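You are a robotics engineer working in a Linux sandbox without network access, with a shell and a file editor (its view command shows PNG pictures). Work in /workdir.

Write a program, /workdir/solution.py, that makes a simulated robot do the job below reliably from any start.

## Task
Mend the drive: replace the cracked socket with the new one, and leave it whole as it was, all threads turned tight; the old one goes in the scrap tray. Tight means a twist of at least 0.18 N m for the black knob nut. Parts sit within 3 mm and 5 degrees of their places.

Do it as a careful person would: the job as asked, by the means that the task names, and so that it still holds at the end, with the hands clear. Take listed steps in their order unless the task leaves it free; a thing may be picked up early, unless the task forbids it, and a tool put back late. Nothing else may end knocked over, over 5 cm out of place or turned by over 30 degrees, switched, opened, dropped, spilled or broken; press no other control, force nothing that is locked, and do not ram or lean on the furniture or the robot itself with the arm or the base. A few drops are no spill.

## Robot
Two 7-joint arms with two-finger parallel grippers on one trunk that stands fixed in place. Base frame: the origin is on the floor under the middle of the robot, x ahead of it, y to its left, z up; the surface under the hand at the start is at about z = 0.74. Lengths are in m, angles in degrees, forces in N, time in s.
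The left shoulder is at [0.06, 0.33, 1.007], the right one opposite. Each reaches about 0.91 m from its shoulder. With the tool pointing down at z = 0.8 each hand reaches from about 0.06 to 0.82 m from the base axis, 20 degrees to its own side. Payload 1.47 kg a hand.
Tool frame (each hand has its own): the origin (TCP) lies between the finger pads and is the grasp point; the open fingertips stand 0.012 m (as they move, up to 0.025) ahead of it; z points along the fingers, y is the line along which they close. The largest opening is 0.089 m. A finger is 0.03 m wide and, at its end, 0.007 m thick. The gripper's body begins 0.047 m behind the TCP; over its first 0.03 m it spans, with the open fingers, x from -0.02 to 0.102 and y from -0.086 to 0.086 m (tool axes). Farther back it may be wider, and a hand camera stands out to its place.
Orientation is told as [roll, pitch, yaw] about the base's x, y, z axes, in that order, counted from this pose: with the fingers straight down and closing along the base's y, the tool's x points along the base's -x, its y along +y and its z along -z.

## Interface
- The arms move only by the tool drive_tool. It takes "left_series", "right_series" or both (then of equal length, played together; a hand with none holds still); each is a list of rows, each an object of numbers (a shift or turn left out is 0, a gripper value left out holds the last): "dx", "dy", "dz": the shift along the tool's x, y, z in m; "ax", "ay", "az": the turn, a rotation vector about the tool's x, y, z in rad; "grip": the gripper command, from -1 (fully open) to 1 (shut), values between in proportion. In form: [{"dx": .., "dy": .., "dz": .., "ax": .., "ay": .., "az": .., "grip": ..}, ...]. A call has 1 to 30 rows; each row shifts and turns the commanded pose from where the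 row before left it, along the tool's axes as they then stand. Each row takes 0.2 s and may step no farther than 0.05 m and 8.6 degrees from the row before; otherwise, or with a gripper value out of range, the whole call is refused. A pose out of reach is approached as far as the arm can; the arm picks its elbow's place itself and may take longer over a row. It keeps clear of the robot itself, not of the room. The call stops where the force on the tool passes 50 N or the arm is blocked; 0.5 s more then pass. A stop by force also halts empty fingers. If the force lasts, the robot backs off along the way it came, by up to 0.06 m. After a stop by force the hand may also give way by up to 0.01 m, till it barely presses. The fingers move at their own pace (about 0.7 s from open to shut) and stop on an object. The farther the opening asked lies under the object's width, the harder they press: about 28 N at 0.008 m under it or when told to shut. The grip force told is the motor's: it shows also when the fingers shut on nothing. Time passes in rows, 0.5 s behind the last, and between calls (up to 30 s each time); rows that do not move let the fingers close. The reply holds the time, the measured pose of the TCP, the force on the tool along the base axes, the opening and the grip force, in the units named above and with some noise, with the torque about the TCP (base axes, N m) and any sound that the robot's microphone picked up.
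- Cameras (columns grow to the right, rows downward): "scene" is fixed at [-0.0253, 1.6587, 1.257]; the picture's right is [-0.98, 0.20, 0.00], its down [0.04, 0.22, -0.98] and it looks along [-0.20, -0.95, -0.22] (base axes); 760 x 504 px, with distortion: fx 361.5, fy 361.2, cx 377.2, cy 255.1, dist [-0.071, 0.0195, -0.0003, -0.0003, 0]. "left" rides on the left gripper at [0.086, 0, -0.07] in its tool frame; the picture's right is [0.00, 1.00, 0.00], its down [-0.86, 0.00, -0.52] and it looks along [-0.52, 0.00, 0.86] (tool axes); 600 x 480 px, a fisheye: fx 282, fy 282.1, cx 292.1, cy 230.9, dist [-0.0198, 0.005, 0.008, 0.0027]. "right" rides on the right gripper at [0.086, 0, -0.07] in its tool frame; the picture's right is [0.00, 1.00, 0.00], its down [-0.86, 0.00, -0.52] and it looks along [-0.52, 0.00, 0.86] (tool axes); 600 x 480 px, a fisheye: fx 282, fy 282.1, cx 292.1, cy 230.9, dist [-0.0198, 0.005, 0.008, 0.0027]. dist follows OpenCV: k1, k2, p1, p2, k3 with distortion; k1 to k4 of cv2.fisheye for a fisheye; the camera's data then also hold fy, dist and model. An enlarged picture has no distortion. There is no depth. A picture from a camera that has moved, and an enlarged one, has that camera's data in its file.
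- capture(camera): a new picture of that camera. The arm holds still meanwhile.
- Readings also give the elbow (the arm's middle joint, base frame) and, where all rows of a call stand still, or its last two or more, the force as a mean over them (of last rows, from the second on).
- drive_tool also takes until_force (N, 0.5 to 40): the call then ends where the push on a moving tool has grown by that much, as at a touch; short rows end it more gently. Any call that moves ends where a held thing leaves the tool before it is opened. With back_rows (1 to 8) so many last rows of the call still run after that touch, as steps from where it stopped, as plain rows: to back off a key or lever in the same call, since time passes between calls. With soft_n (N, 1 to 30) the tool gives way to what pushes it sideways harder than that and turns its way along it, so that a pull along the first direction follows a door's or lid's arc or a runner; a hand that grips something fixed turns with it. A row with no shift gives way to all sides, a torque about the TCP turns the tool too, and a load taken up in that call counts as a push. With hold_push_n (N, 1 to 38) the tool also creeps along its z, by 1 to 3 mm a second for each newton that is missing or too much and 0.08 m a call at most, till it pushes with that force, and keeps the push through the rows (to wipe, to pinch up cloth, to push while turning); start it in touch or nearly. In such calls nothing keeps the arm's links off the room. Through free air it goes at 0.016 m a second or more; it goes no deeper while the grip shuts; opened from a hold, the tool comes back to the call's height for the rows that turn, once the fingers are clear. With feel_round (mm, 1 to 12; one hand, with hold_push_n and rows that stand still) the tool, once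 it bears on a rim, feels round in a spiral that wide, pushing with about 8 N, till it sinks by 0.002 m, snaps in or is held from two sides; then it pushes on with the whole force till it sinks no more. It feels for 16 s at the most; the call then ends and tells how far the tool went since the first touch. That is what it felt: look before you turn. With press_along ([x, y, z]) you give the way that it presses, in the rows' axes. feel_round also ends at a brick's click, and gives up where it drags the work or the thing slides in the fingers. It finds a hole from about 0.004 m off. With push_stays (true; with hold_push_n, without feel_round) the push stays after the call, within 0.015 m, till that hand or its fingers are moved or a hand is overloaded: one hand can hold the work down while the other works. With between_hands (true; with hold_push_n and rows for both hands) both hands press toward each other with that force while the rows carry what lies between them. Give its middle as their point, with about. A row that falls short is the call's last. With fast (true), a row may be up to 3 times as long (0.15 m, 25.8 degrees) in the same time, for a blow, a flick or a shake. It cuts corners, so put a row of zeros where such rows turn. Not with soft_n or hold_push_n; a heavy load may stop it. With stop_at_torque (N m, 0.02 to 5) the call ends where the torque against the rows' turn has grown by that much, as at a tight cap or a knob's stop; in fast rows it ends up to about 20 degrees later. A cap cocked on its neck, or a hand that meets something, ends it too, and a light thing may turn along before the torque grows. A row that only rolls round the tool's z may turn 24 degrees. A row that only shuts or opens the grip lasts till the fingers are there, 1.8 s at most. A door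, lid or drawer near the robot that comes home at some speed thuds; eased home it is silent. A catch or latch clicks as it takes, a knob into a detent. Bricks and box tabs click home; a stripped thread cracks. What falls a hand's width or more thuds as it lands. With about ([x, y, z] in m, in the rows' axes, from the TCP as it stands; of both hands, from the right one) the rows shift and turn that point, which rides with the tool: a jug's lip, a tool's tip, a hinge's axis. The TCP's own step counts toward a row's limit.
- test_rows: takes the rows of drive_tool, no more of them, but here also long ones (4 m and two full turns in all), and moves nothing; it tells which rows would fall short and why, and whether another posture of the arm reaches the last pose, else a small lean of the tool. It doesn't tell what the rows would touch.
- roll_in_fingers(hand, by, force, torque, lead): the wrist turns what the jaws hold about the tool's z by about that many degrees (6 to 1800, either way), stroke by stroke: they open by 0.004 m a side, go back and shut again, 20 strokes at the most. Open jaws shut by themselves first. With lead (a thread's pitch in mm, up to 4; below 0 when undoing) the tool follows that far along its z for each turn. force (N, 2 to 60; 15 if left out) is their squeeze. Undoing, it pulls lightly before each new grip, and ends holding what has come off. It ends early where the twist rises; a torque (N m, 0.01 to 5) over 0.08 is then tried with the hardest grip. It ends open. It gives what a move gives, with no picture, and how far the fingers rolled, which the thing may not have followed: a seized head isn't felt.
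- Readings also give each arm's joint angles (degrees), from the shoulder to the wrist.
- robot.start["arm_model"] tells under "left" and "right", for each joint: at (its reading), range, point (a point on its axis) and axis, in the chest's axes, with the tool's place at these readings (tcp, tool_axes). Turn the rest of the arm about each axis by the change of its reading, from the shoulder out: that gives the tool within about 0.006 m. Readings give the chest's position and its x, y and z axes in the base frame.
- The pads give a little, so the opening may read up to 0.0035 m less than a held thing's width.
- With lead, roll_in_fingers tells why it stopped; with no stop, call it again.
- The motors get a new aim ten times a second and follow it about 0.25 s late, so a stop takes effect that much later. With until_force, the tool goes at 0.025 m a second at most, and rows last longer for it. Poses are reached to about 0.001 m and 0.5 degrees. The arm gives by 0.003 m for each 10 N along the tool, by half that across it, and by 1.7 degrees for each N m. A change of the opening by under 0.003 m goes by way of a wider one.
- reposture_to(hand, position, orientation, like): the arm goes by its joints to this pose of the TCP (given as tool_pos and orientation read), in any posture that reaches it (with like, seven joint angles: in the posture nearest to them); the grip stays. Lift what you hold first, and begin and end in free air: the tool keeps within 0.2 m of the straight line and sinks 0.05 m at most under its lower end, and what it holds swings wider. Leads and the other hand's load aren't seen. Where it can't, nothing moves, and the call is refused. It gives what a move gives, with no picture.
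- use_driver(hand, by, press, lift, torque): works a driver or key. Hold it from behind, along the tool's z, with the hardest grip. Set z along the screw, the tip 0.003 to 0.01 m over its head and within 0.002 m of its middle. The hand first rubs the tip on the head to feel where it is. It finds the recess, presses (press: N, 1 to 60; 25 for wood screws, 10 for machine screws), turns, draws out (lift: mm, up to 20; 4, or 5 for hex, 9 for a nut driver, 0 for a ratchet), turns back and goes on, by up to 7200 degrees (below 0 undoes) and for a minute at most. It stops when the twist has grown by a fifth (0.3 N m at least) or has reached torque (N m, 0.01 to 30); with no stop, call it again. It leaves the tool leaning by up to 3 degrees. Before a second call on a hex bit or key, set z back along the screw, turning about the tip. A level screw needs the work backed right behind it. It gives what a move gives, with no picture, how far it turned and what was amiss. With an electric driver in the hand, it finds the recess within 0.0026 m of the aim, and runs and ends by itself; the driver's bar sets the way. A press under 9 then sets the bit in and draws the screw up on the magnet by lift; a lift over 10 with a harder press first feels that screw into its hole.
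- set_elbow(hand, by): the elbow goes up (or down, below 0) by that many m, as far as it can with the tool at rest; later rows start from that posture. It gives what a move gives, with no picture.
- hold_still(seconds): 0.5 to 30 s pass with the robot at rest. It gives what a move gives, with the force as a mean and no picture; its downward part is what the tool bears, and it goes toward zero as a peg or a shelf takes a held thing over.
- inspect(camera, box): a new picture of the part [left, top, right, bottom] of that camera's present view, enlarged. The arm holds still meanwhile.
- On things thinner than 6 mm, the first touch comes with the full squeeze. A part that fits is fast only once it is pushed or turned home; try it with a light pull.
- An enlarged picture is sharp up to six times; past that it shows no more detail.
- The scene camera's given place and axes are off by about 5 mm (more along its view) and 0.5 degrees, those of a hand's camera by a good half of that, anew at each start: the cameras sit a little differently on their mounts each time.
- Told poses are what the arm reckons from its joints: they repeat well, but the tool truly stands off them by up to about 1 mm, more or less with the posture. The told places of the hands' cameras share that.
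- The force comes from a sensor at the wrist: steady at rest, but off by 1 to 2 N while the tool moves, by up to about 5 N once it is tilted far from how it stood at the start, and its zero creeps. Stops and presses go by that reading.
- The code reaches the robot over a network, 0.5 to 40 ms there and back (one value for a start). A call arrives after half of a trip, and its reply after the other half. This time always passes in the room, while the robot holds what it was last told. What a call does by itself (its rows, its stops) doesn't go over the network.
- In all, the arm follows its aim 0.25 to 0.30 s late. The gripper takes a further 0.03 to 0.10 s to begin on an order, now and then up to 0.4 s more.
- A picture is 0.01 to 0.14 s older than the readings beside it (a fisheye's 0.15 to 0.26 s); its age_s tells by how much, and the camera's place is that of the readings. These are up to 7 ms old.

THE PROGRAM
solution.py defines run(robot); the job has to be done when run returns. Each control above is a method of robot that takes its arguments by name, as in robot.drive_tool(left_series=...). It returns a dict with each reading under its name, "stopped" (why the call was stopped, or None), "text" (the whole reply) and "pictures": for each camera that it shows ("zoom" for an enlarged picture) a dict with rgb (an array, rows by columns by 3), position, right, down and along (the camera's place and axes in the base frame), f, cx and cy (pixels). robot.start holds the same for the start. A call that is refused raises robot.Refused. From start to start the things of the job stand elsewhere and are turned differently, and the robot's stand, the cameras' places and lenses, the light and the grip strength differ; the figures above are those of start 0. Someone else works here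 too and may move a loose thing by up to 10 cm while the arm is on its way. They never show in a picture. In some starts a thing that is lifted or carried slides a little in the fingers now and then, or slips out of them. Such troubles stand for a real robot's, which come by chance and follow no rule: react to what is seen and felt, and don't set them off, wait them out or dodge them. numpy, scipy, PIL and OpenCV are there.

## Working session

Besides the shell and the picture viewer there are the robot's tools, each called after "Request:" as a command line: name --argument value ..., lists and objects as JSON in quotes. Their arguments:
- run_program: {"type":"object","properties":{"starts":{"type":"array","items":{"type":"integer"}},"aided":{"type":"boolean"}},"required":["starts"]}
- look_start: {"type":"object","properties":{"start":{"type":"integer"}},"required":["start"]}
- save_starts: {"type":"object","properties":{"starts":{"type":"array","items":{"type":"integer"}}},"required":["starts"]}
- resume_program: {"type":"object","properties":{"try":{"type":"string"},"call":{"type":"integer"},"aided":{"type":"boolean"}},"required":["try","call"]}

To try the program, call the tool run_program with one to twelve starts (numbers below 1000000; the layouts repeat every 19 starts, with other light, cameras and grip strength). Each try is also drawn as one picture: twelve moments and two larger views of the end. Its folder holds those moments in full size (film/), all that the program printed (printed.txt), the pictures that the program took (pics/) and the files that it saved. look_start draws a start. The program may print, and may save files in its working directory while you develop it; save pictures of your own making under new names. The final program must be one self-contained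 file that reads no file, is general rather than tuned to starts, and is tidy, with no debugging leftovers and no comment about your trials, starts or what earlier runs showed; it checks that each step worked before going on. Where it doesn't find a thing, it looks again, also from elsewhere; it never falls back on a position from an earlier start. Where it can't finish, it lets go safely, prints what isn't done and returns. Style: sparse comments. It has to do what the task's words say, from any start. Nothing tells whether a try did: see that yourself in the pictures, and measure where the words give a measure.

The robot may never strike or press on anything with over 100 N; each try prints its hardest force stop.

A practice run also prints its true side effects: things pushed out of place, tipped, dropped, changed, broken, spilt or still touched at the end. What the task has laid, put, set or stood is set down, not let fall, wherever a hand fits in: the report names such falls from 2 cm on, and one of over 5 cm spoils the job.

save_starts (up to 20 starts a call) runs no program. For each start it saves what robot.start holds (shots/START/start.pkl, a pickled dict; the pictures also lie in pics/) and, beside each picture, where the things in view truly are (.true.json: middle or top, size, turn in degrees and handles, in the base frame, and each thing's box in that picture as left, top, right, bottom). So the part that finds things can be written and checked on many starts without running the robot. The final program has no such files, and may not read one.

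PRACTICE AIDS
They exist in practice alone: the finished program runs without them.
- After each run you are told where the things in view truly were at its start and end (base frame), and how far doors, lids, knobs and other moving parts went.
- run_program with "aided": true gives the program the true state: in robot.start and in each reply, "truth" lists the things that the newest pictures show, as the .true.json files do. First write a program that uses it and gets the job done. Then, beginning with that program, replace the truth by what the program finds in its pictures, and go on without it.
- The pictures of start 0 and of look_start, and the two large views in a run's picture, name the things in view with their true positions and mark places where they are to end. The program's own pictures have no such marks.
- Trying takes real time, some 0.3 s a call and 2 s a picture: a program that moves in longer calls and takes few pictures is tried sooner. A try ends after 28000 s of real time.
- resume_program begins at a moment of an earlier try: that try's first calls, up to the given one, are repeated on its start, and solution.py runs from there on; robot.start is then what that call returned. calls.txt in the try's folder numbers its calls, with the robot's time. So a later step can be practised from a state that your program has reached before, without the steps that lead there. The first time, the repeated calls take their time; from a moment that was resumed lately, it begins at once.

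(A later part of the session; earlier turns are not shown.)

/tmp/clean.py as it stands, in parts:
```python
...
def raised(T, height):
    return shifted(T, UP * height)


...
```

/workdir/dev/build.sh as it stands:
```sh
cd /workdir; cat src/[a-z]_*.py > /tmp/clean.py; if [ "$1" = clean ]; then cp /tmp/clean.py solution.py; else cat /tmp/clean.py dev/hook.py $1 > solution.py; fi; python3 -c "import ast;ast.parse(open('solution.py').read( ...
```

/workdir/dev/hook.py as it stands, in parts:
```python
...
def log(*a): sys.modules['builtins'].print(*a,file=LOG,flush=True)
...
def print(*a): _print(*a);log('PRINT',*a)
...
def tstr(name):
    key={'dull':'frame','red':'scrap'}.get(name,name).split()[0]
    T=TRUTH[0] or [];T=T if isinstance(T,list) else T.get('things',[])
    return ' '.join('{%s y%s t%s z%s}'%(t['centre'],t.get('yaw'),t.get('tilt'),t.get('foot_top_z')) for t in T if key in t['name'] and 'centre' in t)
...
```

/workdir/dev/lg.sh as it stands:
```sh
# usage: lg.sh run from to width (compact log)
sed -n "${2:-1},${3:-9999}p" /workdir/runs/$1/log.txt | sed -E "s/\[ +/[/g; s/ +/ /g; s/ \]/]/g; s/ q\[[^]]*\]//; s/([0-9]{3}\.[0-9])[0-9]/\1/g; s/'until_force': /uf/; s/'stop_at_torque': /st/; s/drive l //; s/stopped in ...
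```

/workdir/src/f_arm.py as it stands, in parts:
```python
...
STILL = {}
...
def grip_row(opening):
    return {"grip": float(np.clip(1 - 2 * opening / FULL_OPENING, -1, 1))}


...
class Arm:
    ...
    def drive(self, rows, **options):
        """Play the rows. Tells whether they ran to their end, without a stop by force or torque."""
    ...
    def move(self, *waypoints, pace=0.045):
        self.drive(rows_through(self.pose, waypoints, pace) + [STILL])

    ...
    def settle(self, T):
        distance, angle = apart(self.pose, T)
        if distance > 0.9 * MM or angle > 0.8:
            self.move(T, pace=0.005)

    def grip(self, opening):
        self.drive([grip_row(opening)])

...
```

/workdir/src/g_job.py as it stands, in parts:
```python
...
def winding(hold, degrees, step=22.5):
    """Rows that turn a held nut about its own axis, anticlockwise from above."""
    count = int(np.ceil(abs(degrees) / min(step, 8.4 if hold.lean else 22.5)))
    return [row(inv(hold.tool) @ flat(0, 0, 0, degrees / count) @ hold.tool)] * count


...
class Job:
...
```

```bash
cd /workdir && export NOM=1; bash dev/lg.sh 014_start7 424 447 | grep -v ' n1 p'; echo; bash dev/lg.sh 014_start6 436 462 | grep -v ' n1 p';  echo; bash dev/lg.sh 014_start7 250 268 | grep -v ' n1 p'; echo;  bash dev/lg.sh 014_start4 228 240; grep mount runs/014*/log.txt | sed -E 's/.*start([0-9]+).*dull (m[^ ]*).*mount/\1 \2/; s/ +/ /g'
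```

```text
 c311 t588 n6 {uf15} p[520.7 310.1 795.9] o[0.1 0. -151.8] F[-0.2 -0.2 -0.1] w36.9 
> install left guard (real 735)
 c312 t590 n10 p[577.7 172.1 959.6] o[0.1 0. -151.8] F[-0.06 -0.32 -0.2] w36.9 
 fit [63] guard m0.79 [-0.28 -0.09 35.32] r[0.1 0.3 0.1] d[0.18 -0.36 2.29 -0.19 0.01 0.17] | dull m0.79 [576.0 171.9 739.8] y-151.6 t0.1 d[-1.16 -0.84 0.04 0.01 -0.08 -0.1] | 
 true {[0.578, 0.173, 0.937] y-152.0 t0} {[0.574, 0.179, 0.805] y-152.0 t0}
 fit [63] guard m0.77 [-0.26 -0.1 35.45] r[0.1 0.3 0.1] d[0.2 -0.36 0.92 -0.17 0.04 0.17] | 
 true {[0.578, 0.173, 0.937] y-152.0 t0}
 c314 t594 n12 {uf5.0} p[576.6 172.3 909.5] o[-0.1 -0.4 -151.3] F[-0.4 -0.1 -0.2] w36.9 
 fit [64] guard m0.78 [0.03 0.09 35.29] r[0.2 0.3 0.2] d[0.31 0.18 -0.03 0.1 0. 0.04] | dull m0.87 [576.3 172.0 739.8] y-151.5 t0.1 d[0.23 0.11 -0.05 0.04 -0.07 0.07] | 
 true {[0.577, 0.173, 0.887] y-151.0 t0} {[0.574, 0.179, 0.805] y-152.0 t0}
 c316 t595 n2 p[576.3 172.2 907.9] o[-0.1 -0.4 -151.3] F[-0.2 -0.1 0.] w36.9 
> push_home left (real 750)
 c317 t598 n11 {uf8} p[576.7 172.4 894.5] o[0.5 -0.1 -151.3] F[-0.4 -0.2 0.8] w36.9 row 11 TOUCH 
 c318 t600 n10 {uf12} p[577.1 172.5 894.5] o[0.6 -0.1 -151.4] F[-0.4 0.1 1.] w36.9 row 9 TOUCH 
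 c319 t602 n4 {uf15} p[576.9 172.6 908.5] o[0.6 -0.2 -151.3] F[-0.2 0.1 -0.2] w36.9 
 c320 t605 n13 {uf5.0} p[576.4 172. 909.1] o[0.2 0. -151.3] F[-0.1 -0.1 0.] w36.9 
 fit [65] guard m0.82 [0.37 0.01 34.97] r[0.1 0.4 0.1] d[0.34 -0.08 -0.31 -0.02 0.1 -0.04] | dull m0.86 [576.5 172.0 739.7] y-151.6 t0.2 d[0.26 0.01 -0.03 -0.02 -0.13 -0.06] | 
 true {[0.577, 0.173, 0.887] y-151.0 t0} {[0.574, 0.179, 0.805] y-152.0 t0}
 c322 t606 n2 p[576.7 172.4 908.] o[0. -0.4 -151.3] F[-0.2 0. 0.1] w36.9 
> push_home left (real 770)
 c323 t609 n11 {uf8} p[577.3 171.9 894.4] o[0.1 0. -151.4] F[-0.2 0.1 0.3] w36.9 row 11 TOUCH 
 c324 t611 n10 {uf12} p[577.3 171.9 894.3] o[0.1 0.1 -151.4] F[-0.1 0.1 0.7] w36.9 row 8 TOUCH 
 c325 t613 n4 {uf15} p[577.6 172.2 908.9] o[0.1 0. -151.4] F[-0.2 0.2 -0.2] w36.9 
 c326 t616 n13 {uf5.0} p[575.5 171.9 908.] o[-0.1 -0.5 -151.4] F[-0.2 0.2 0.1] w36.9 

 c329 t673 n6 p[474.9 10.8 843.6] o[0.4 0.3 89.7] F[-0.4 -0.2 0.2] w28.1 
 fit [64] guard m0.88 [474.5 10.44 740.4] y-90.0 t0.1 d[0.08 0.15 -0.01 0.07 0.01 0.01] | 
 true {[0.476, 0.011, 0.754] y-90.0 t0}
 c333 t680 n16 {uf5.0} p[474.8 11. 774.5] o[0. 0.2 90.2] F[-0.2 -0.5 0.] w53.9 
 fit [65] guard m0.86 [475.2 10.17 740.6] y-90.4 t0.1 d[0.63 -0.27 0.24 0.05 0. -0.41] | 
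 true {[0.476, 0.011, 0.754] y-90.0 t0}
 c335 t681 n2 p[475.4 9.8 773.7] o[0. -0.3 90.2] F[-0.5 -0.2 0.] w53.9 
 c337 t684 n6 {uf15} p[475.2 9.7 796.5] o[0. -0.3 90.2] F[-0.5 -0.3 -0.6] w37.1 
> install left guard (real 881)
 c338 t687 n12 p[669.9 94.9 961.] o[-0.2 -0.2 90.6] F[-0.06 -0.22 -0.35] w37.1 
 fit [66] guard m0.79 [0.01 0.09 33.01] r[-0. -0.2 -179.6] d[0.21 -0.09 -0. -0.09 -0. -0.15] | dull m0.71 [670.2 96.26 739.2] y-89.7 t0.2 d[-0.43 0.15 -0.54 0.13 -0.03 0.09] | 
 true {[0.671, 0.096, 0.942] y-90.0 t0} {[0.665, 0.097, 0.805] y-90.0 t0}
 c340 t690 n13 {uf5.0} p[670.5 96.6 906.2] o[0.2 -0.2 90.6] F[-0.1 -0.5 -0.4] w37.1 
 fit [67] guard m0.83 [-0.06 0.28 32.95] r[-0.1 -0.3 -179.8] d[-0.07 0.19 -0.06 0.08 0.05 -0.18] | dull m0.77 [670.3 96.44 739.2] y-89.7 t0.2 d[0.16 0.18 -0.05 0. -0. -0.04] | 
 true {[0.671, 0.098, 0.887] y-90.0 t0} {[0.665, 0.097, 0.805] y-90.0 t0}
 c342 t692 n2 p[670.6 95.6 905.4] o[0.2 -0.2 90.6] F[-0.3 -0.2 -0.4] w37.1 
> push_home left (real 897)
 c343 t695 n11 {uf8} p[671.1 95.8 891.4] o[-0.2 -0.2 90.7] F[-1.3 0.3 6.] w37.1 
 c344 t697 n10 {uf12} p[671.2 95.7 891.4] o[-0.2 -0.2 90.6] F[-6. 2.2 16.5] w37.1 
 c345 t698 n4 {uf15} p[670.9 95.8 893.3] o[0. -0.2 90.5] F[0.3 -0.4 -0.7] w37.1 
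 c346 t702 n16 {uf5.0} p[670.5 95.3 905.] o[0.1 -0.2 90.7] F[-0.3 -0.4 -0.2] w37.1 
 fit [68] guard m0.85 [-0.09 0.03 32.68] r[-0. -0.2 -179.8] d[-0.02 -0.25 -0.27 -0.08 -0.05 -0.01] | dull m0.75 [670.6 96.5 739.2] y-89.8 t0.3 d[0.27 0.06 0.05 0.03 0. -0.04] | 
 true {[0.671, 0.096, 0.886] y-90.0 t0} {[0.665, 0.097, 0.805] y-90.0 t0}
> push_home left (real 920)

 true {[0.449, -0.222, 0.752] y-54.0 t0}
 c191 t392 n16 {uf5.0} p[447.9 -224.3 767.3] o[0.3 0. -144.6] F[-0.3 -0.3 0.3] w76.9 
 fit [35] new socket m0.81 [447.5 -224.0 740.9] y-54.2 t0.0 d[-0.17 -0.27 0.48 0.01 -0. 0.02] | 
 true {[0.449, -0.222, 0.752] y-54.0 t0}
 c194 t395 n5 {uf15} p[447.9 -223.9 782.6] o[0.1 -0.3 -144.4] F[-0.3 -0.1 -0.3] w66.7 
> install left new socket (real 458)
 c195 t400 n22 p[548.8 158.4 914.9] o[0. -0.3 118.4] F[-0.4 -0.3 0.] w66.7 
 fit [36] new socket m0.83 [0.13 -0.01 26.63] r[-0.4 0.1 -90.] d[-0.25 0.66 -0.4 0.09 0.07 0.21] | dull m0.81 [576.5 172.2 741.1] y-151.5 t0.3 d[-0.11 0.13 0.18 -0.07 -0. 0.04] | 
 true {[0.549, 0.158, 0.899] y-152.0 t0} {[0.574, 0.179, 0.805] y-152.0 t0}
 c197 t404 n15 {uf5.0} p[551.4 158.9 853.5] o[0. -0.3 118.5] F[-0.4 -0.1 0.1] w66.7 
 fit [37] new socket m0.82 [0.05 -0.18 26.5] r[0.2 0.1 -90.3] d[-0.08 -0.17 -0.13 0.01 -0.61 -0.21] | dull m0.86 [576.5 172.5 741.2] y-151.5 t0.3 d[0.05 0.31 0.15 0.01 0. 0.05] | 
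 true {[0.552, 0.159, 0.838] y-152.0 t0} {[0.574, 0.179, 0.805] y-152.0 t0}
 c199 t406 n2 p[550.1 158.6 853.5] o[0.2 0.2 118.] F[-0.4 0. -0.2] w66.7 
> push_home left (real 477)
 c200 t407 n8 {uf8} p[550.3 159.1 849.8] o[0.2 0.1 118.] F[-0.9 0.3 0.1] w66.7 row 5 TOUCH 
 c201 t408 n2 {uf15} p[550.5 158.5 854.5] o[0.1 0.2 118.4] F[-0.5 -0.2 -0.1] w66.7 
 c202 t412 n16 {uf5.0} p[550.4 158.6 853.5] o[0.1 0.2 118.4] F[-0.4 -0.1 0.] w66.7 

 c176 t366 n2 p[557.5 144.1 844.1] o[0.1 0.1 -176.2] F[0.3 -0.1 0.] w76.9 
 c177 t368 n1 p[557.6 143.3 844.2] o[0.1 0.1 -176.2] F[0.51 -0.14 0.08] w67.2 
 c178 t369 n5 {uf15} p[558.3 143.5 860.2] o[0.1 0.1 -176.2] F[0.4 0. -0.2] w67.2 
> scrap left cracked socket (real 429)
 c179 t373 n13 p[588.5 -74.9 840.7] o[0. 0.1 160.4] F[0.3 0. -0.3] w67.2 
 fit [31] cracked socket m0.83 [0.12 0.42 27.54] r[-0.5 0.1 -90.2] d[-0.22 0.51 0.44 0. 0.45 0.3] | 
 true {[0.59, -0.076, 0.824] y-109.0 t0}
 fit [32] red m0.55 [570.2 -68.06 738.] y161.6 t0.1 d[-0.28 0.4 0.43 0. -0.01 0.8] | 
 true {[0.573, -0.069, 0.752] y161.0 t0}
 c182 t377 n14 {uf5.0} p[589.5 -73.5 776.5] o[0.1 -0.5 160.4] F[0.5 -0.1 -0.1] w66.8 
 c183 t378 n7 {uf3} p[590.1 -75.2 772.3] o[0.2 -0.7 160.4] F[0.5 -0.1 0.4] w66.8 row 6 TOUCH 
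 c184 t380 n1 p[589.1 -74.3 772.1] o[0.2 -0.7 160.9] F[0.45 -0.06 -0.18] w76.4 
TRUE MOVED scrap tray [572. -68. 752. 161. 0.] [574. -69. 822. 161. 0.]
1 m0.59 [ 3.33 0.94 -7.26 0.13 0.08 0.02]
10 m0.62 [-3.43 1.27 -0.96 -0.18 -0.05 -0.2 ]
11 m0.60 [ 0.08 -0.79 -4.84 0.13 0.01 0.12]
12 m0.66 [-0.36 1.21 2.31 -0.16 0.12 -0.04]
2 m0.56 [ 1.14 1.08 -0.77 0.26 -0.07 0.08]
3 m0.63 [-2.78 2. 0.78 0.13 -0.3 -0.26]
3 m0.73 [ 1.59 1.47 -0.67 -0.35 -0.06 0.33]
4 m0.66 [-4.4 1.52 -1.22 -0.3 -0.02 -0.03]
5 m0.53 [1.29 2.98 0.09 0.13 0.21 0.04]
5 m0.62 [-0.02 -3.1 -6.04 -0.24 0.26 -0.36]
6 m0.63 [-0.84 -1.23 -2.77 0.08 -0.05 0.15]
6 m0.71 [ 0.61 0.85 -3.76 0.04 -0.04 0.21]
7 m0.62 [ 3.52 2.78 -2.3 -0.06 0.25 0.04]
8 m0.56 [-2.37 -0.54 2.21 -0.11 0.07 0.08]
9 m0.68 [ 1.23 -1.99 -3.06 0.06 -0.05 0.21]
```

```bash
cd /workdir && sed -n 70,95p runs/014_start11/log.txt | grep ' c[0-9]' | sed -E 's/\[ +/[/g; s/ +/ /g; s/drive l //' | cut -c1-150 | tail -n 16; for s in 6 8 9; do echo "start $s"; python3 - <<E
import re
last=None
ctx=''
for i,l in enumerate(open('/workdir/runs/014_start$s/log.txt')):
    if l.startswith('> '): ctx=l[2:].split('(real')[0].strip()
    m=re.search(r'\{\[([0-9.]+), ([-0-9.]+), 0.805\] y([-0-9.]+)',l)
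    if m:
        v=tuple(map(float,m.groups()))
        if last is None or abs(v[0]-last[0])+abs(v[1]-last[1])>.0025 or abs(v[2]-last[2])>1: print('  ',i,ctx,v);last=v
E
done; sed -n 22,40p runs/014_start6/log.txt | grep ' c[0-9]' | sed -E 's/\[ +/[/g; s/ +/ /g; s/drive l //' | cut -c1-150 | tail -n 5;  sed -n 84,90p runs/014_start6/log.txt | grep ' c[0-9]' | sed -E 's/\[ +/[/g; s/ +/ /g; s/drive l //' | cut -c1-150; echo; sed -n 470,492p runs/014_start8/log.txt | grep ' c[0-9]' | sed -E 's/\[ +/[/g; s/ +/ /g; s/drive l //' | cut -c1-150 | head -n 12; NOM=1 bash dev/lg.sh 014_start8 513 517;NOM=1 bash dev/lg.sh 014_start9 52 62
```

```text
 c62 t152 n16 {'until_force': 5.0} p[706.3 -1.5 901.1] o[0.2 21.8 98.2] F[0.4 -0.3 0.1] M[0.03 0.07 -0.02] w38.4 q[11 50 20 61 4 59 -61] 
 c64 t153 n2 p[706.5 0.1 901.1] o[0. 22.5 98.1] F[0.3 -0.5 0.1] M[0.07 0.04 -0.01] w38.4 q[10 50 20 62 5 58 -62] 
 c65 t154 n1 p[706.3 -0. 901.1] o[0. 22.4 98.1] F[0.1 -0.39 0.38] M[0.07 0.12 -0.05] w29.3 q[10 50 20 62 5 58 -62] 
 c66 t157 n16 p[698.4 -11.1 901.2] o[0. 22. -171.7] F[1.86 -5.95 -4.62] M[0.11 0.02 -0.01] w29.3 q[43 43 -17 73 -4 48 43] 
 c67 t161 n14 p[706.2 -0.3 902.1] o[0. 22. 98.2] F[0.4 -0.4 0. ] M[0.05 0.05 -0.02] w38.4 q[10 50 21 62 4 59 -61] 
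 c68 t165 n16 p[697.9 -11.2 902.2] o[0. 22. -171.7] F[2.16 -5.18 -5.14] M[0.06 0.06 -0.03] w29.3 q[42 43 -16 73 -5 48 43] 
 c69 t169 n14 p[705.9 0.5 902.8] o[-0.2 22.2 97.9] F[0.3 -0.3 0. ] M[0.03 0.04 0. ] w38.4 q[10 49 20 63 5 58 -62] 
 c70 t173 n16 p[697.3 -11.6 903.3] o[0. 21.9 -171.9] F[-1.54 -2.42 -5.4 ] M[0.07 0.08 0.03] w29.3 q[42 43 -16 73 -4 48 42] 
 c71 t176 n14 p[706.1 0.3 904. ] o[0. 22.4 98. ] F[0.1 -0.3 -0.2] M[0.04 0.02 -0.01] w38.0 q[10 50 21 62 4 59 -61] 
 c72 t180 n16 p[697.2 -11.4 904.5] o[0.1 21.9 -172. ] F[-0.64 -3.05 -4.97] M[0.05 0.06 0.03] w28.9 q[42 43 -15 73 -5 48 43] 
 c73 t184 n14 p[706.3 0.4 905.2] o[-0.2 22.2 97.9] F[0.5 -0.3 -0.1] M[0.04 0.08 -0.03] w38.0 q[10 49 20 62 4 59 -62] 
 c74 t188 n16 p[697.1 -11.6 905.5] o[0.1 21.7 -171.9] F[-1.07 -3.27 -4.57] M[0.04 0.04 0.01] w28.9 q[42 43 -16 73 -4 48 42] 
 c75 t191 n14 p[705.7 0.2 905.2] o[-0.1 22.3 97.9] F[0.3 -0.4 -0.3] M[0.03 0.03 -0.01] w38.0 q[10 49 21 62 4 59 -61] 
 c76 t195 n16 p[696.9 -11.7 906.8] o[0.1 21.8 -171.9] F[-1.15 -3.04 -4.02] M[0.07 0.15 0.01] w28.9 q[43 43 -16 73 -4 48 42] 
 c77 t198 n14 p[706. 0.5 907.6] o[-0.1 22.1 98. ] F[0. -0.3 -0.1] M[0.03 -0.01 0. ] w37.6 q[10 49 21 62 4 59 -61] 
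 c78 t202 n16 p[698.9 -10.1 913.2] o[0.4 21.9 -171.8] F[0.63 -0.21 3.06] M[0.08 0.04 0.05] w0.0 q[41 42 -15 73 -5 49 42] stopped in row 16 (left hand)
start 6
   13 hunt dull (0.672, 0.097, -87.0)
   148 pick left guard lean 0 (0.665, 0.097, -90.0)
   742 thread left knob nut 2 (0.657, 0.095, -94.0)
start 8
   13 hunt dull (0.615, 0.238, -41.0)
   515 thread left knob nut 2 (0.61, 0.238, -42.0)
   611 thread left knob nut 2 (0.606, 0.241, -43.0)
   679 thread left knob nut 1 (0.602, 0.243, -41.0)
start 9
   13 hunt dull (0.599, 0.245, -112.0)
   502 thread left knob nut 2 (0.595, 0.245, -114.0)
 c27 t66 n13 p[672. 200.5 899.5] o[0. -0.3 -103.8] F[1.09 -2.35 -4.97] M[-0.08 -0.29 -0.01] w29.3 q[32 37 -28 81 18 67 78] 
 c28 t69 n11 p[672.3 201.5 898.9] o[0. -0.1 76.2] F[-0.1 -0.2 0. ] M[0.03 -0.01 0.01] w38.3 q[9 34 3 81 -2 65 -91] 
 c29 t72 n13 p[671.8 200.5 899.1] o[0.1 -0.2 -103.6] F[1.62 -2.54 -6.26] M[-0.22 -0.24 -0.01] w29.3 q[32 37 -28 81 18 67 78] 
 c30 t76 n11 p[672.2 201.5 899.7] o[0.1 -0.1 75.9] F[-0.3 0. -0.2] M[-0.01 -0.06 0.01] w38.3 q[9 34 3 81 -2 65 -91] 
 c31 t79 n13 p[672. 200.8 900.1] o[0. -0.3 -103.7] F[0.61 -2.41 -5.41] M[-0.2 -0.24 0.03] w29.3 q[32 37 -28 81 18 67 78] 
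 c67 t166 n16 p[679.7 -10.1 899.8] o[-0.3 6.9 -148.6] F[5.01 -2.45 -5.23] M[-0.09 -0.14 -0.04] w29.9 q[38 54 -16 49 7 75 59] 
 c68 t170 n14 p[680.3 -5.5 900. ] o[-0.1 7. 121.2] F[-0.3 0.1 0. ] M[-0.02 -0.04 0. ] w38.0 q[25 48 4 59 0 67 -31] 
 c69 t174 n16 p[678.3 -10.5 900.3] o[0. 7.2 -148.8] F[4.18 -2.18 -4.22] M[-0.07 -0.14 -0.03] w29.9 q[38 53 -15 51 6 73 59] 
 c70 t177 n14 p[679.4 -5.3 900.5] o[-0.3 7.1 121.3] F[-0.6 0.2 -0.1] M[-0.03 -0.08 0. ] w38.0 q[26 48 3 60 1 66 -32] 
 c71 t181 n16 p[678.7 -10.3 900.6] o[-0.1 6.8 -148.7] F[3.19 -3.63 -5.24] M[-0.08 -0.12 -0.06] w29.9 q[38 54 -15 50 7 74 59] 
 c72 t185 n14 p[678.5 -5.7 901.3] o[0. 7.3 121.2] F[-0.3 0.1 -0.1] M[-0.02 -0.04 0. ] w38.0 q[25 48 5 60 0 66 -31] 
 c73 t189 n16 p[677.9 -10.8 901.4] o[-0.2 7. -148.9] F[3.27 -3.09 -3.97] M[-0.03 -0.09 -0.06] w29.9 q[38 53 -14 50 5 74 59] 

 c344 t618 n18 {'stop_at_torque': 0.1} p[698.9 174.6 903.4] o[-0.6 -0.2 71.8] F[3.83 2.4 -0.18] M[-0.02 0.01 0.03] w30.0 q[0 42 21 69 -15 70 -87] 
 c345 t620 n4 p[698.7 174.4 903.4] o[-0.6 -0.2 71.7] F[6.1 1.4 -6.14] M[-0.02 -0.16 0.01] w30.0 q[0 42 21 69 -15 70 -87] 
 c346 t620 n1 p[698.7 174.3 903.4] o[-0.5 -0.2 71.7] F[4.4 2.2 -1.7] M[0. 0.03 -0.02] w30.0 q[0 42 21 69 -15 70 -87] 
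 c347 t624 n11 p[698.9 174.1 903.1] o[-0.6 -0.1 -108.2] F[0.5 0.2 -0.2] M[-0.03 0.06 0. ] w38.0 q[20 42 -10 67 7 72 82] 
 c348 t628 n17 {'stop_at_torque': 0.1} p[698.2 173.6 902.6] o[-0.9 -0.1 71.5] F[4.8 -1.6 -0.5] M[-0.03 -0.07 0.02] w30.0 q[0 42 21 70 -15 70 -87] 
 c349 t631 n11 p[698.7 174.3 903.4] o[-0.5 -0.1 -108.1] F[-0.2 0.5 -0.6] M[-0.07 -0.03 0. ] w38.0 q[20 42 -11 67 8 72 82] 
 c350 t635 n17 {'stop_at_torque': 0.1} p[698.5 173.7 902.4] o[-0.7 0. 71.9] F[3.7 -1.1 -0.3] M[-0.03 0.01 0.02] w30.0 q[0 42 21 70 -15 70 -87] 
 c351 t639 n11 p[698.7 174.7 902.6] o[-0.6 0.2 -108. ] F[-0.1 0.2 -0.4] M[-0.02 -0.02 -0.01] w38.0 q[21 42 -11 67 8 72 82] 
 c352 t643 n17 {'stop_at_torque': 0.1} p[698.3 172.9 902.4] o[-0.8 0. 71.9] F[5. -3. 0.] M[0.02 0.01 0.01] w30.0 q[1 42 21 70 -14 70 -87] 
 c353 t646 n11 p[698.3 175.2 902.2] o[-0.7 -0.1 -108.2] F[0.1 0.6 -0.1] M[-0.08 0.02 0.01] w38.0 q[20 42 -11 67 8 72 82] 
 c354 t650 n17 {'stop_at_torque': 0.1} p[697.9 172.3 901.5] o[-0.8 -0.1 71.6] F[5.7 -4.5 -0.5] M[-0.18 -0.01 0. ] w30.0 q[1 42 20 70 -14 70 -87] 
 c355 t654 n11 p[698.1 175.6 901.9] o[-0.9 0.1 -108. ] F[-0.2 0.5 -0.3] M[-0.05 -0.04 -0.01] w38.0 q[21 42 -11 67 8 72 82] 
 c387 t730 n1 p[697.8 171.4 898.] o[-0.4 0. 176.9] F[-0.2 0.89 0.21] w38.4 
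 c388 t732 n7 p[696.5 172.4 967.] o[-0.4 0. 177.4] F[0.1 0.4 0.1] w38.4 
 fit [70] dull m0.71 [615.3 243.3 739.7] y-42.8 t0.3 d[-5.13 0.72 0.43 -0.18 -0. -1.39] | knob nut 2 m0.18 [700.5 170.9 863.2] y-29.7 t0.4 d[0.01 0.07 -0.06 0. 0.01 -0.29] | 
 true {[0.61, 0.238, 0.805] y-42.0 t0} {[0.475, 0.385, 0.75] y-40.0 t0} {[0.692, 0.172, 0.873] y13.0 t0}
PRINT knob nut 2: the knob nut 2 is not on its seat
 c43 t114 n11 p[643.9 340.4 903.6] o[-0.4 0.1 95.9] F[-0.1 0.1 0.1] w38.1 
 c44 t117 n13 p[644.2 339.2 904.2] o[0.1 -0.2 -83.7] F[2.71 -1.26 -5.1] w29.6 
 c45 t120 n11 p[643.6 340.2 904.1] o[-0.3 0.1 95.9] F[0.7 -0.6 -0.1] w38.1 
 c46 t123 n13 p[643.9 340.6 907.8] o[0.2 -0.2 -84.1] F[0.69 -0.06 -0.27] w29.6 
 c47 t125 n6 {uf4} p[643.4 340.3 920.1] o[0.2 -0.2 -84.1] F[0.4 0. 0.2] w29.6 
> park left knob nut 1 (real 158)
 c48 t128 n10 p[684.9 430.7 808.8] o[0.1 -0.2 -84.1] F[0.5 -0.2 0.] w29.6 
 fit [7] knob nut 1 m0.66 [0. 0.15 34.21] r[-0.1 -0.1 -157.9] d[0. 0.15 -0.17 0.07 0.09 -0.38] | 
 true {[0.685, 0.431, 0.784] y-108.0 t0} {[0.565, 0.145, 0.873] y-112.0 t0}
 c50 t130 n7 {uf5.0} p[686.5 429.5 784.3] o[0.1 0.3 -84.1] F[-0.5 -0.3 3.2] w0.0 row 7 TOUCH 
PRINT knob nut 1: something is in the way of the knob nut 1
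```

```bash
cd /workdir && cat > dev/x_nut.py <<'E'
def _unscrew(self, arm, hold):
    def yaw():
        self.robot.capture(camera='left');log('EXP',tstr('knob'),tstr('dull'))
    start=arm.pose;yaw()
    def back(a):
        arm.drive([grip_row(hold.opening)]+winding(hold,-a)+[STILL]);arm.settle(start)
    for name,o in [('plain',{}),('soft1',dict(soft_n=1)),('soft2',dict(soft_n=2)),('softst',dict(soft_n=1,stop_at_torque=.1))]:
        log('EXP',name)
        try:
            arm.drive([grip_row(0)]+[STILL]*2);arm.drive(winding(hold,180)+[STILL]*3,**o);yaw();back(180)
        except self.robot.Refused as e: pass
        start=raised(start,.0005)
    log('EXP roll');arm.readings.update(self.robot.roll_in_fingers(hand='left',by=-360,lead=-1,force=15));log('EXP',arm.readings['text'][-300:].replace('\n',' '));yaw()
    arm.readings.update(self.robot.roll_in_fingers(hand='left',by=1800,lead=1,force=15,torque=.28));log('EXP',arm.readings['text'][-300:].replace('\n',' '));yaw()
    arm.grip(.04);arm.move(raised(start,.05))
    log('EXP drift')
    for k in range(4): arm.drive(winding(hold,180)+[STILL]);arm.drive(winding(hold,-180)+[STILL])
    log('EXP small')
    for k in range(6): arm.drive([{'dy':.0002}])
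    for k in range(6): arm.drive([{'dy':-.0002}])
    raise SystemError
Job.unscrew=_unscrew
_dp=drive_parts
def drive_parts():
    P=_dp();return [P[1],P[0]]+P[2:]
E
bash dev/build.sh dev/x_nut.py
```

```text
1388 solution.py
```

Request:
run_program --starts '[8]' --aided true

```text
start 8: the program ran to its end; ended at 210 s after 66 calls; force stops 0; side effects: none; picture: runs/015_start8/film.png
truly, at the start (base frame, m): drive frame middle [0.615, 0.238, 0.805], turned -41.0 degrees; new socket middle [0.566, -0.06, 0.752], turned 179.0 degrees; keeper block middle [0.655, 0.211, 0.846], turned -41.0 degrees; drive motor middle [0.588, 0.25, 0.816], turned -41.0 degrees; pulley guard middle [0.619, 0.242, 0.872], turned -41.0 degrees; tension spring pack middle [0.608, 0.188, 0.864], turned -41.0 degrees; black knob nut middle [0.54, 0.311, 0.873], turned -41.0 degrees; black knob nut middle [0.698, 0.174, 0.873], turned -41.0 degrees; cracked socket middle [0.641, 0.223, 0.828], turned -41.0 degrees; scrap tray top [0.693, -0.025, 0.744], turned -100.0 degrees
truly, at the end (base frame, m): drive frame middle [0.615, 0.238, 0.805], turned -41.0 degrees; new socket middle [0.566, -0.06, 0.752], turned 179.0 degrees; keeper block middle [0.655, 0.211, 0.846], turned -41.0 degrees; drive motor middle [0.588, 0.25, 0.816], turned -41.0 degrees; pulley guard middle [0.619, 0.242, 0.872], turned -41.0 degrees; tension spring pack middle [0.608, 0.188, 0.864], turned -41.0 degrees; black knob nut middle [0.54, 0.311, 0.873], turned -41.0 degrees; black knob nut middle [0.698, 0.174, 0.873], turned -70.0 degrees; cracked socket middle [0.641, 0.223, 0.828], turned -41.0 degrees; scrap tray top [0.693, -0.025, 0.744], turned -100.0 degrees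; drive leaflet middle [0.938, 0.143, 0.873], turned -92.0 degrees; scrap tray middle [0.693, -0.025, 0.752], turned -103.0 degrees
Traceback (most recent call last):
  File "solution.py", line 1361, in run
    try: _run(Spy(robot))
         ~~~~^^^^^^^^^^^^
  File "solution.py", line 1280, in run
    step()
    ~~~~^^
  File "solution.py", line 875, in <lambda>
    yield f"take off the {part.name}", lambda part=part: self.carry(part, None, self.park)
                                                         ~~~~~~~~~~^^^^^^^^^^^^^^^^^^^^^^^
  File "solution.py", line 1355, in g
    return f(self,*a,**k)
  File "solution.py", line 1087, in carry
    if self.pick(arm, part, hold):
       ~~~~~~~~~^^^^^^^^^^^^^^^^^
  File "solution.py", line 1355, in g
    return f(self,*a,**k)
  File "solution.py", line 1121, in pick
    self.unscrew(arm, hold)
    ~~~~~~~~~~~~^^^^^^^^^^^
  File "solution.py", line 1384, in _unscrew
    raise SystemError
SystemError
```

```bash
cd /workdir && n=$(grep -n 'EXP' runs/015_start8/log.txt | head -1 | cut -d: -f1); bash dev/lg.sh 015_start8 $n 999 330 | grep -v 'File\|^ *~\|self\.\|return\|step\|yield\|raise\|try:' | sed -E 's/\{\[0.54[^}]*\}//'
```

```text
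EXP  {[0.698, 0.174, 0.873] y-41.0 t0} {[0.615, 0.238, 0.805] y-41.0 t0}
EXP plain
 c24 t57 n3 p[698.9 174. 898.8] o[0.1 0.1 77.] F[2.3 -0.49 0.02] M[-0.02 -0.09 0.] w30.0 
 c25 t60 n11 p[698.9 173.6 899.4] o[0.2 -0.1 -102.6] F[-1.36 -2.11 1.38] M[-0.17 -0.22 -0.03] w30.0 
EXP  {[0.698, 0.174, 0.874] y139.0 t0} {[0.615, 0.238, 0.805] y-41.0 t0}
 c27 t62 n10 p[698.7 174.8 898.7] o[-0.1 0.3 77.] F[-0.3 -0.2 -0.1] M[0.02 -0.03 0.] w38.0 
EXP soft1
 c28 t64 n3 p[699. 174.5 898.6] o[-0.1 0.3 77.] F[0.64 -0.65 -0.25] M[0.05 -0.11 -0.01] w30.0 
 c29 t67 n11 {'soft_n': 1} p[698.9 173.4 899.] o[0.2 -0.6 -102.7] F[0.03 -0.85 0.59] M[-0.03 0. 0.03] w30.0 
EXP  {[0.698, 0.174, 0.874] y-40.0 t0} {[0.615, 0.238, 0.805] y-41.0 t0}
 c31 t70 n10 p[698.4 172.6 898.7] o[0.2 0.7 77.3] F[-0.6 -0.1 -0.6] M[0.02 -0.08 0.] w38.0 
 c32 t71 n2 p[699.5 174.3 899.6] o[0.3 0.2 76.7] F[0.1 0.1 0.1] M[-0.01 0.01 0.] w38.0 
EXP soft2
 c33 t72 n3 p[699.2 174.3 899.8] o[-0.2 0.1 76.7] F[-0.6 0.09 0.26] M[0.02 0.06 -0.02] w30.0 
 c34 t75 n11 {'soft_n': 2} p[698.8 173.1 900.4] o[0. -0.2 -103.1] F[0.09 -1.81 1.15] M[-0.05 0. 0.01] w30.0 
EXP  {[0.698, 0.174, 0.875] y140.0 t0} {[0.615, 0.238, 0.805] y-41.0 t0}
 c36 t78 n10 p[698.6 173.4 900.1] o[0. 0.1 77.1] F[-0.4 0.3 0.1] M[-0.04 -0.05 0.] w38.0 
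EXP softst
 c37 t79 n3 p[698.8 173.3 900.2] o[-0.1 0.1 77.1] F[0.04 -0.04 0.06] M[0. -0.06 -0.01] w30.0 
 c38 t82 n11 {'soft_n': 1, st0.1} p[699. 174.2 901.] o[0. -0.2 -102.8] F[-0.06 1.66 0.53] M[0.02 -0.01 0.02] w30.0 
EXP  {[0.698, 0.174, 0.875] y-40.0 t0} {[0.615, 0.238, 0.805] y-41.0 t0}
 c40 t85 n10 p[699.3 173.7 901.] o[-0.1 0.1 77.] F[-0.4 -0.3 0.2] M[0.04 -0.05 0.01] w38.0 
EXP roll
 c41 roll_ l t110 n0 p[699.1 173.7 901.8] o[0.2 -0.1 -102.7] F[0.12 -0.31 0.01] M[0.04 0. 0.] w44.8 fingers rolled: -360.0 strokes: 3
EXP , -0.03, -0.01] right_grip_width: 0.0888 right_grip_force: 0.0 right_joint angles: [-35.2, -39.6, -0.7, 129.6, -0.2, 90.2, 0.4] right_elbow: [-0.06, -0.2458, 1.2659] chest position: [-0.0, -0.0, 1.0069] chest axes: [[1.0, 0.0, 0.0], [0.0, 1.0, 0.0], [0.0, 0.0, 1.0]] fingers rolled: -360.0 strokes: 3
EXP  {[0.698, 0.174, 0.876] y-39.0 t0} {[0.615, 0.238, 0.805] y-41.0 t0}
 c43 roll_ l t181 n0 p[699.2 174.4 898.] o[0.7 0.2 94.9] F[-0.13 0.15 -0.38] M[-0.01 0. 0.] w45.2 the twist at the wrist rose to the torque asked for fingers rolled: 1110.0 strokes: 8
EXP 1 right_joint angles: [-35.2, -39.6, -0.7, 129.6, -0.2, 90.2, 0.4] right_elbow: [-0.06, -0.2458, 1.2659] chest position: [-0.0, -0.0, 1.0069] chest axes: [[1.0, 0.0, 0.0], [0.0, 1.0, 0.0], [0.0, 0.0, 1.0]] fingers rolled: 1110.0 strokes: 8 stopped: the twist at the wrist rose to the torque asked for
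EXP  {[0.698, 0.174, 0.873] y-70.0 t0} {[0.615, 0.238, 0.805] y-41.0 t0}
 c45 t182 n1 p[699.2 174.3 898.] o[0.7 0.2 94.9] F[-0.11 0.03 -0.53] M[0. 0. 0.] w40.4 
 c46 t183 n4 p[698.8 173.8 950.8] o[0.1 0.2 77.2] F[0. 0.1 0.] M[-0.01 0. 0.] w40.4 
EXP drift
 c47 t185 n9 p[698.5 174.3 951.2] o[-0.2 -0.2 -102.8] F[0.1 0.2 0.3] M[-0.03 0.01 0.] w40.4 
 c48 t188 n9 p[698.6 173.9 950.4] o[0.1 0. 76.9] F[-0.1 -0.1 -0.3] M[0.03 -0.02 0.] w40.4 
 c49 t190 n9 p[698.5 173.8 951.2] o[-0.2 -0.3 -102.5] F[0.1 -0.4 -0.4] M[0.07 0.02 0.] w40.4 
 c50 t192 n9 p[698.8 174.3 950.9] o[0. 0. 77.] F[-0.3 0.1 -0.4] M[-0.02 -0.04 0.01] w40.4 
 c51 t195 n9 p[698.9 173.9 951.1] o[-0.2 -0.3 -102.7] F[0.1 0.1 -0.1] M[-0.02 0.01 0.01] w40.4 
 c52 t197 n9 p[698.7 173.6 950.5] o[0.1 0. 77.2] F[-0.2 0.1 -0.1] M[0. -0.03 0.] w40.4 
 c53 t199 n9 p[698.6 173.9 950.7] o[0. -0.2 -102.8] F[0. 0. -0.4] M[0. 0. 0.] w40.4 
 c54 t202 n9 p[699. 174.3 951.3] o[0. -0.1 77.] F[0.1 0. -0.2] M[0. 0.02 0.01] w40.4 
EXP small
 c55 t202 n1 p[698.9 174.1 951.3] o[0.1 -0.1 77.1] F[0. 0.2 -0.2] M[-0.03 0.01 0.01] w40.4 
 c56 t203 n1 p[698.9 174.1 951.3] o[0.1 -0.1 77.1] F[0.1 0.1 -0.4] M[-0.01 0.01 0.] w40.4 
 c57 t204 n1 p[698.2 174.1 951.2] o[0. 0. 77.1] F[0.1 -0.1 -0.4] M[0.01 0.02 0.] w40.4 
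 c58 t204 n1 p[698.4 174. 950.9] o[0.1 -0.1 77.1] F[0. 0.1 -0.3] M[-0.02 0.01 0.01] w40.4 
 c59 t205 n1 p[698.4 174. 951.] o[0.1 -0.1 77.1] F[0. 0.3 -0.5] M[-0.04 0. 0.01] w40.4 
 c60 t206 n1 p[697.3 174.1 951.1] o[0.1 -0.1 77.1] F[-0.3 0.5 -0.1] M[-0.07 -0.05 0.01] w40.4 
 c61 t207 n1 p[697.4 174. 951.2] o[0.1 -0.1 77.1] F[-0.3 0.3 -0.1] M[-0.05 -0.04 0.] w40.4 
 c62 t208 n1 p[698.6 174.1 950.9] o[0. -0.1 77.1] F[-0.3 -0.4 0.] M[0.05 -0.04 0.] w40.4 
 c63 t208 n1 p[698.5 174.2 950.8] o[0.1 -0.1 77.1] F[-0.1 -0.1 -0.3] M[0.02 -0.02 0.01] w40.4 
 c64 t209 n1 p[698.5 174.1 950.8] o[0.1 -0.1 77.1] F[0. -0.2 0.] M[0.03 0. 0.01] w40.4 
 c65 t210 n1 p[698.5 174.1 950.8] o[0.1 -0.1 77.1] F[0.1 -0.1 -0.2] M[0.01 0.02 0.01] w40.4 
 c66 t210 n1 p[698.5 174.2 950.8] o[0.1 -0.1 77.1] F[-0.1 -0.2 -0.1] M[0.02 -0.01 0.01] w40.4 
Traceback (most recent call last):
SystemError

END real 202
```

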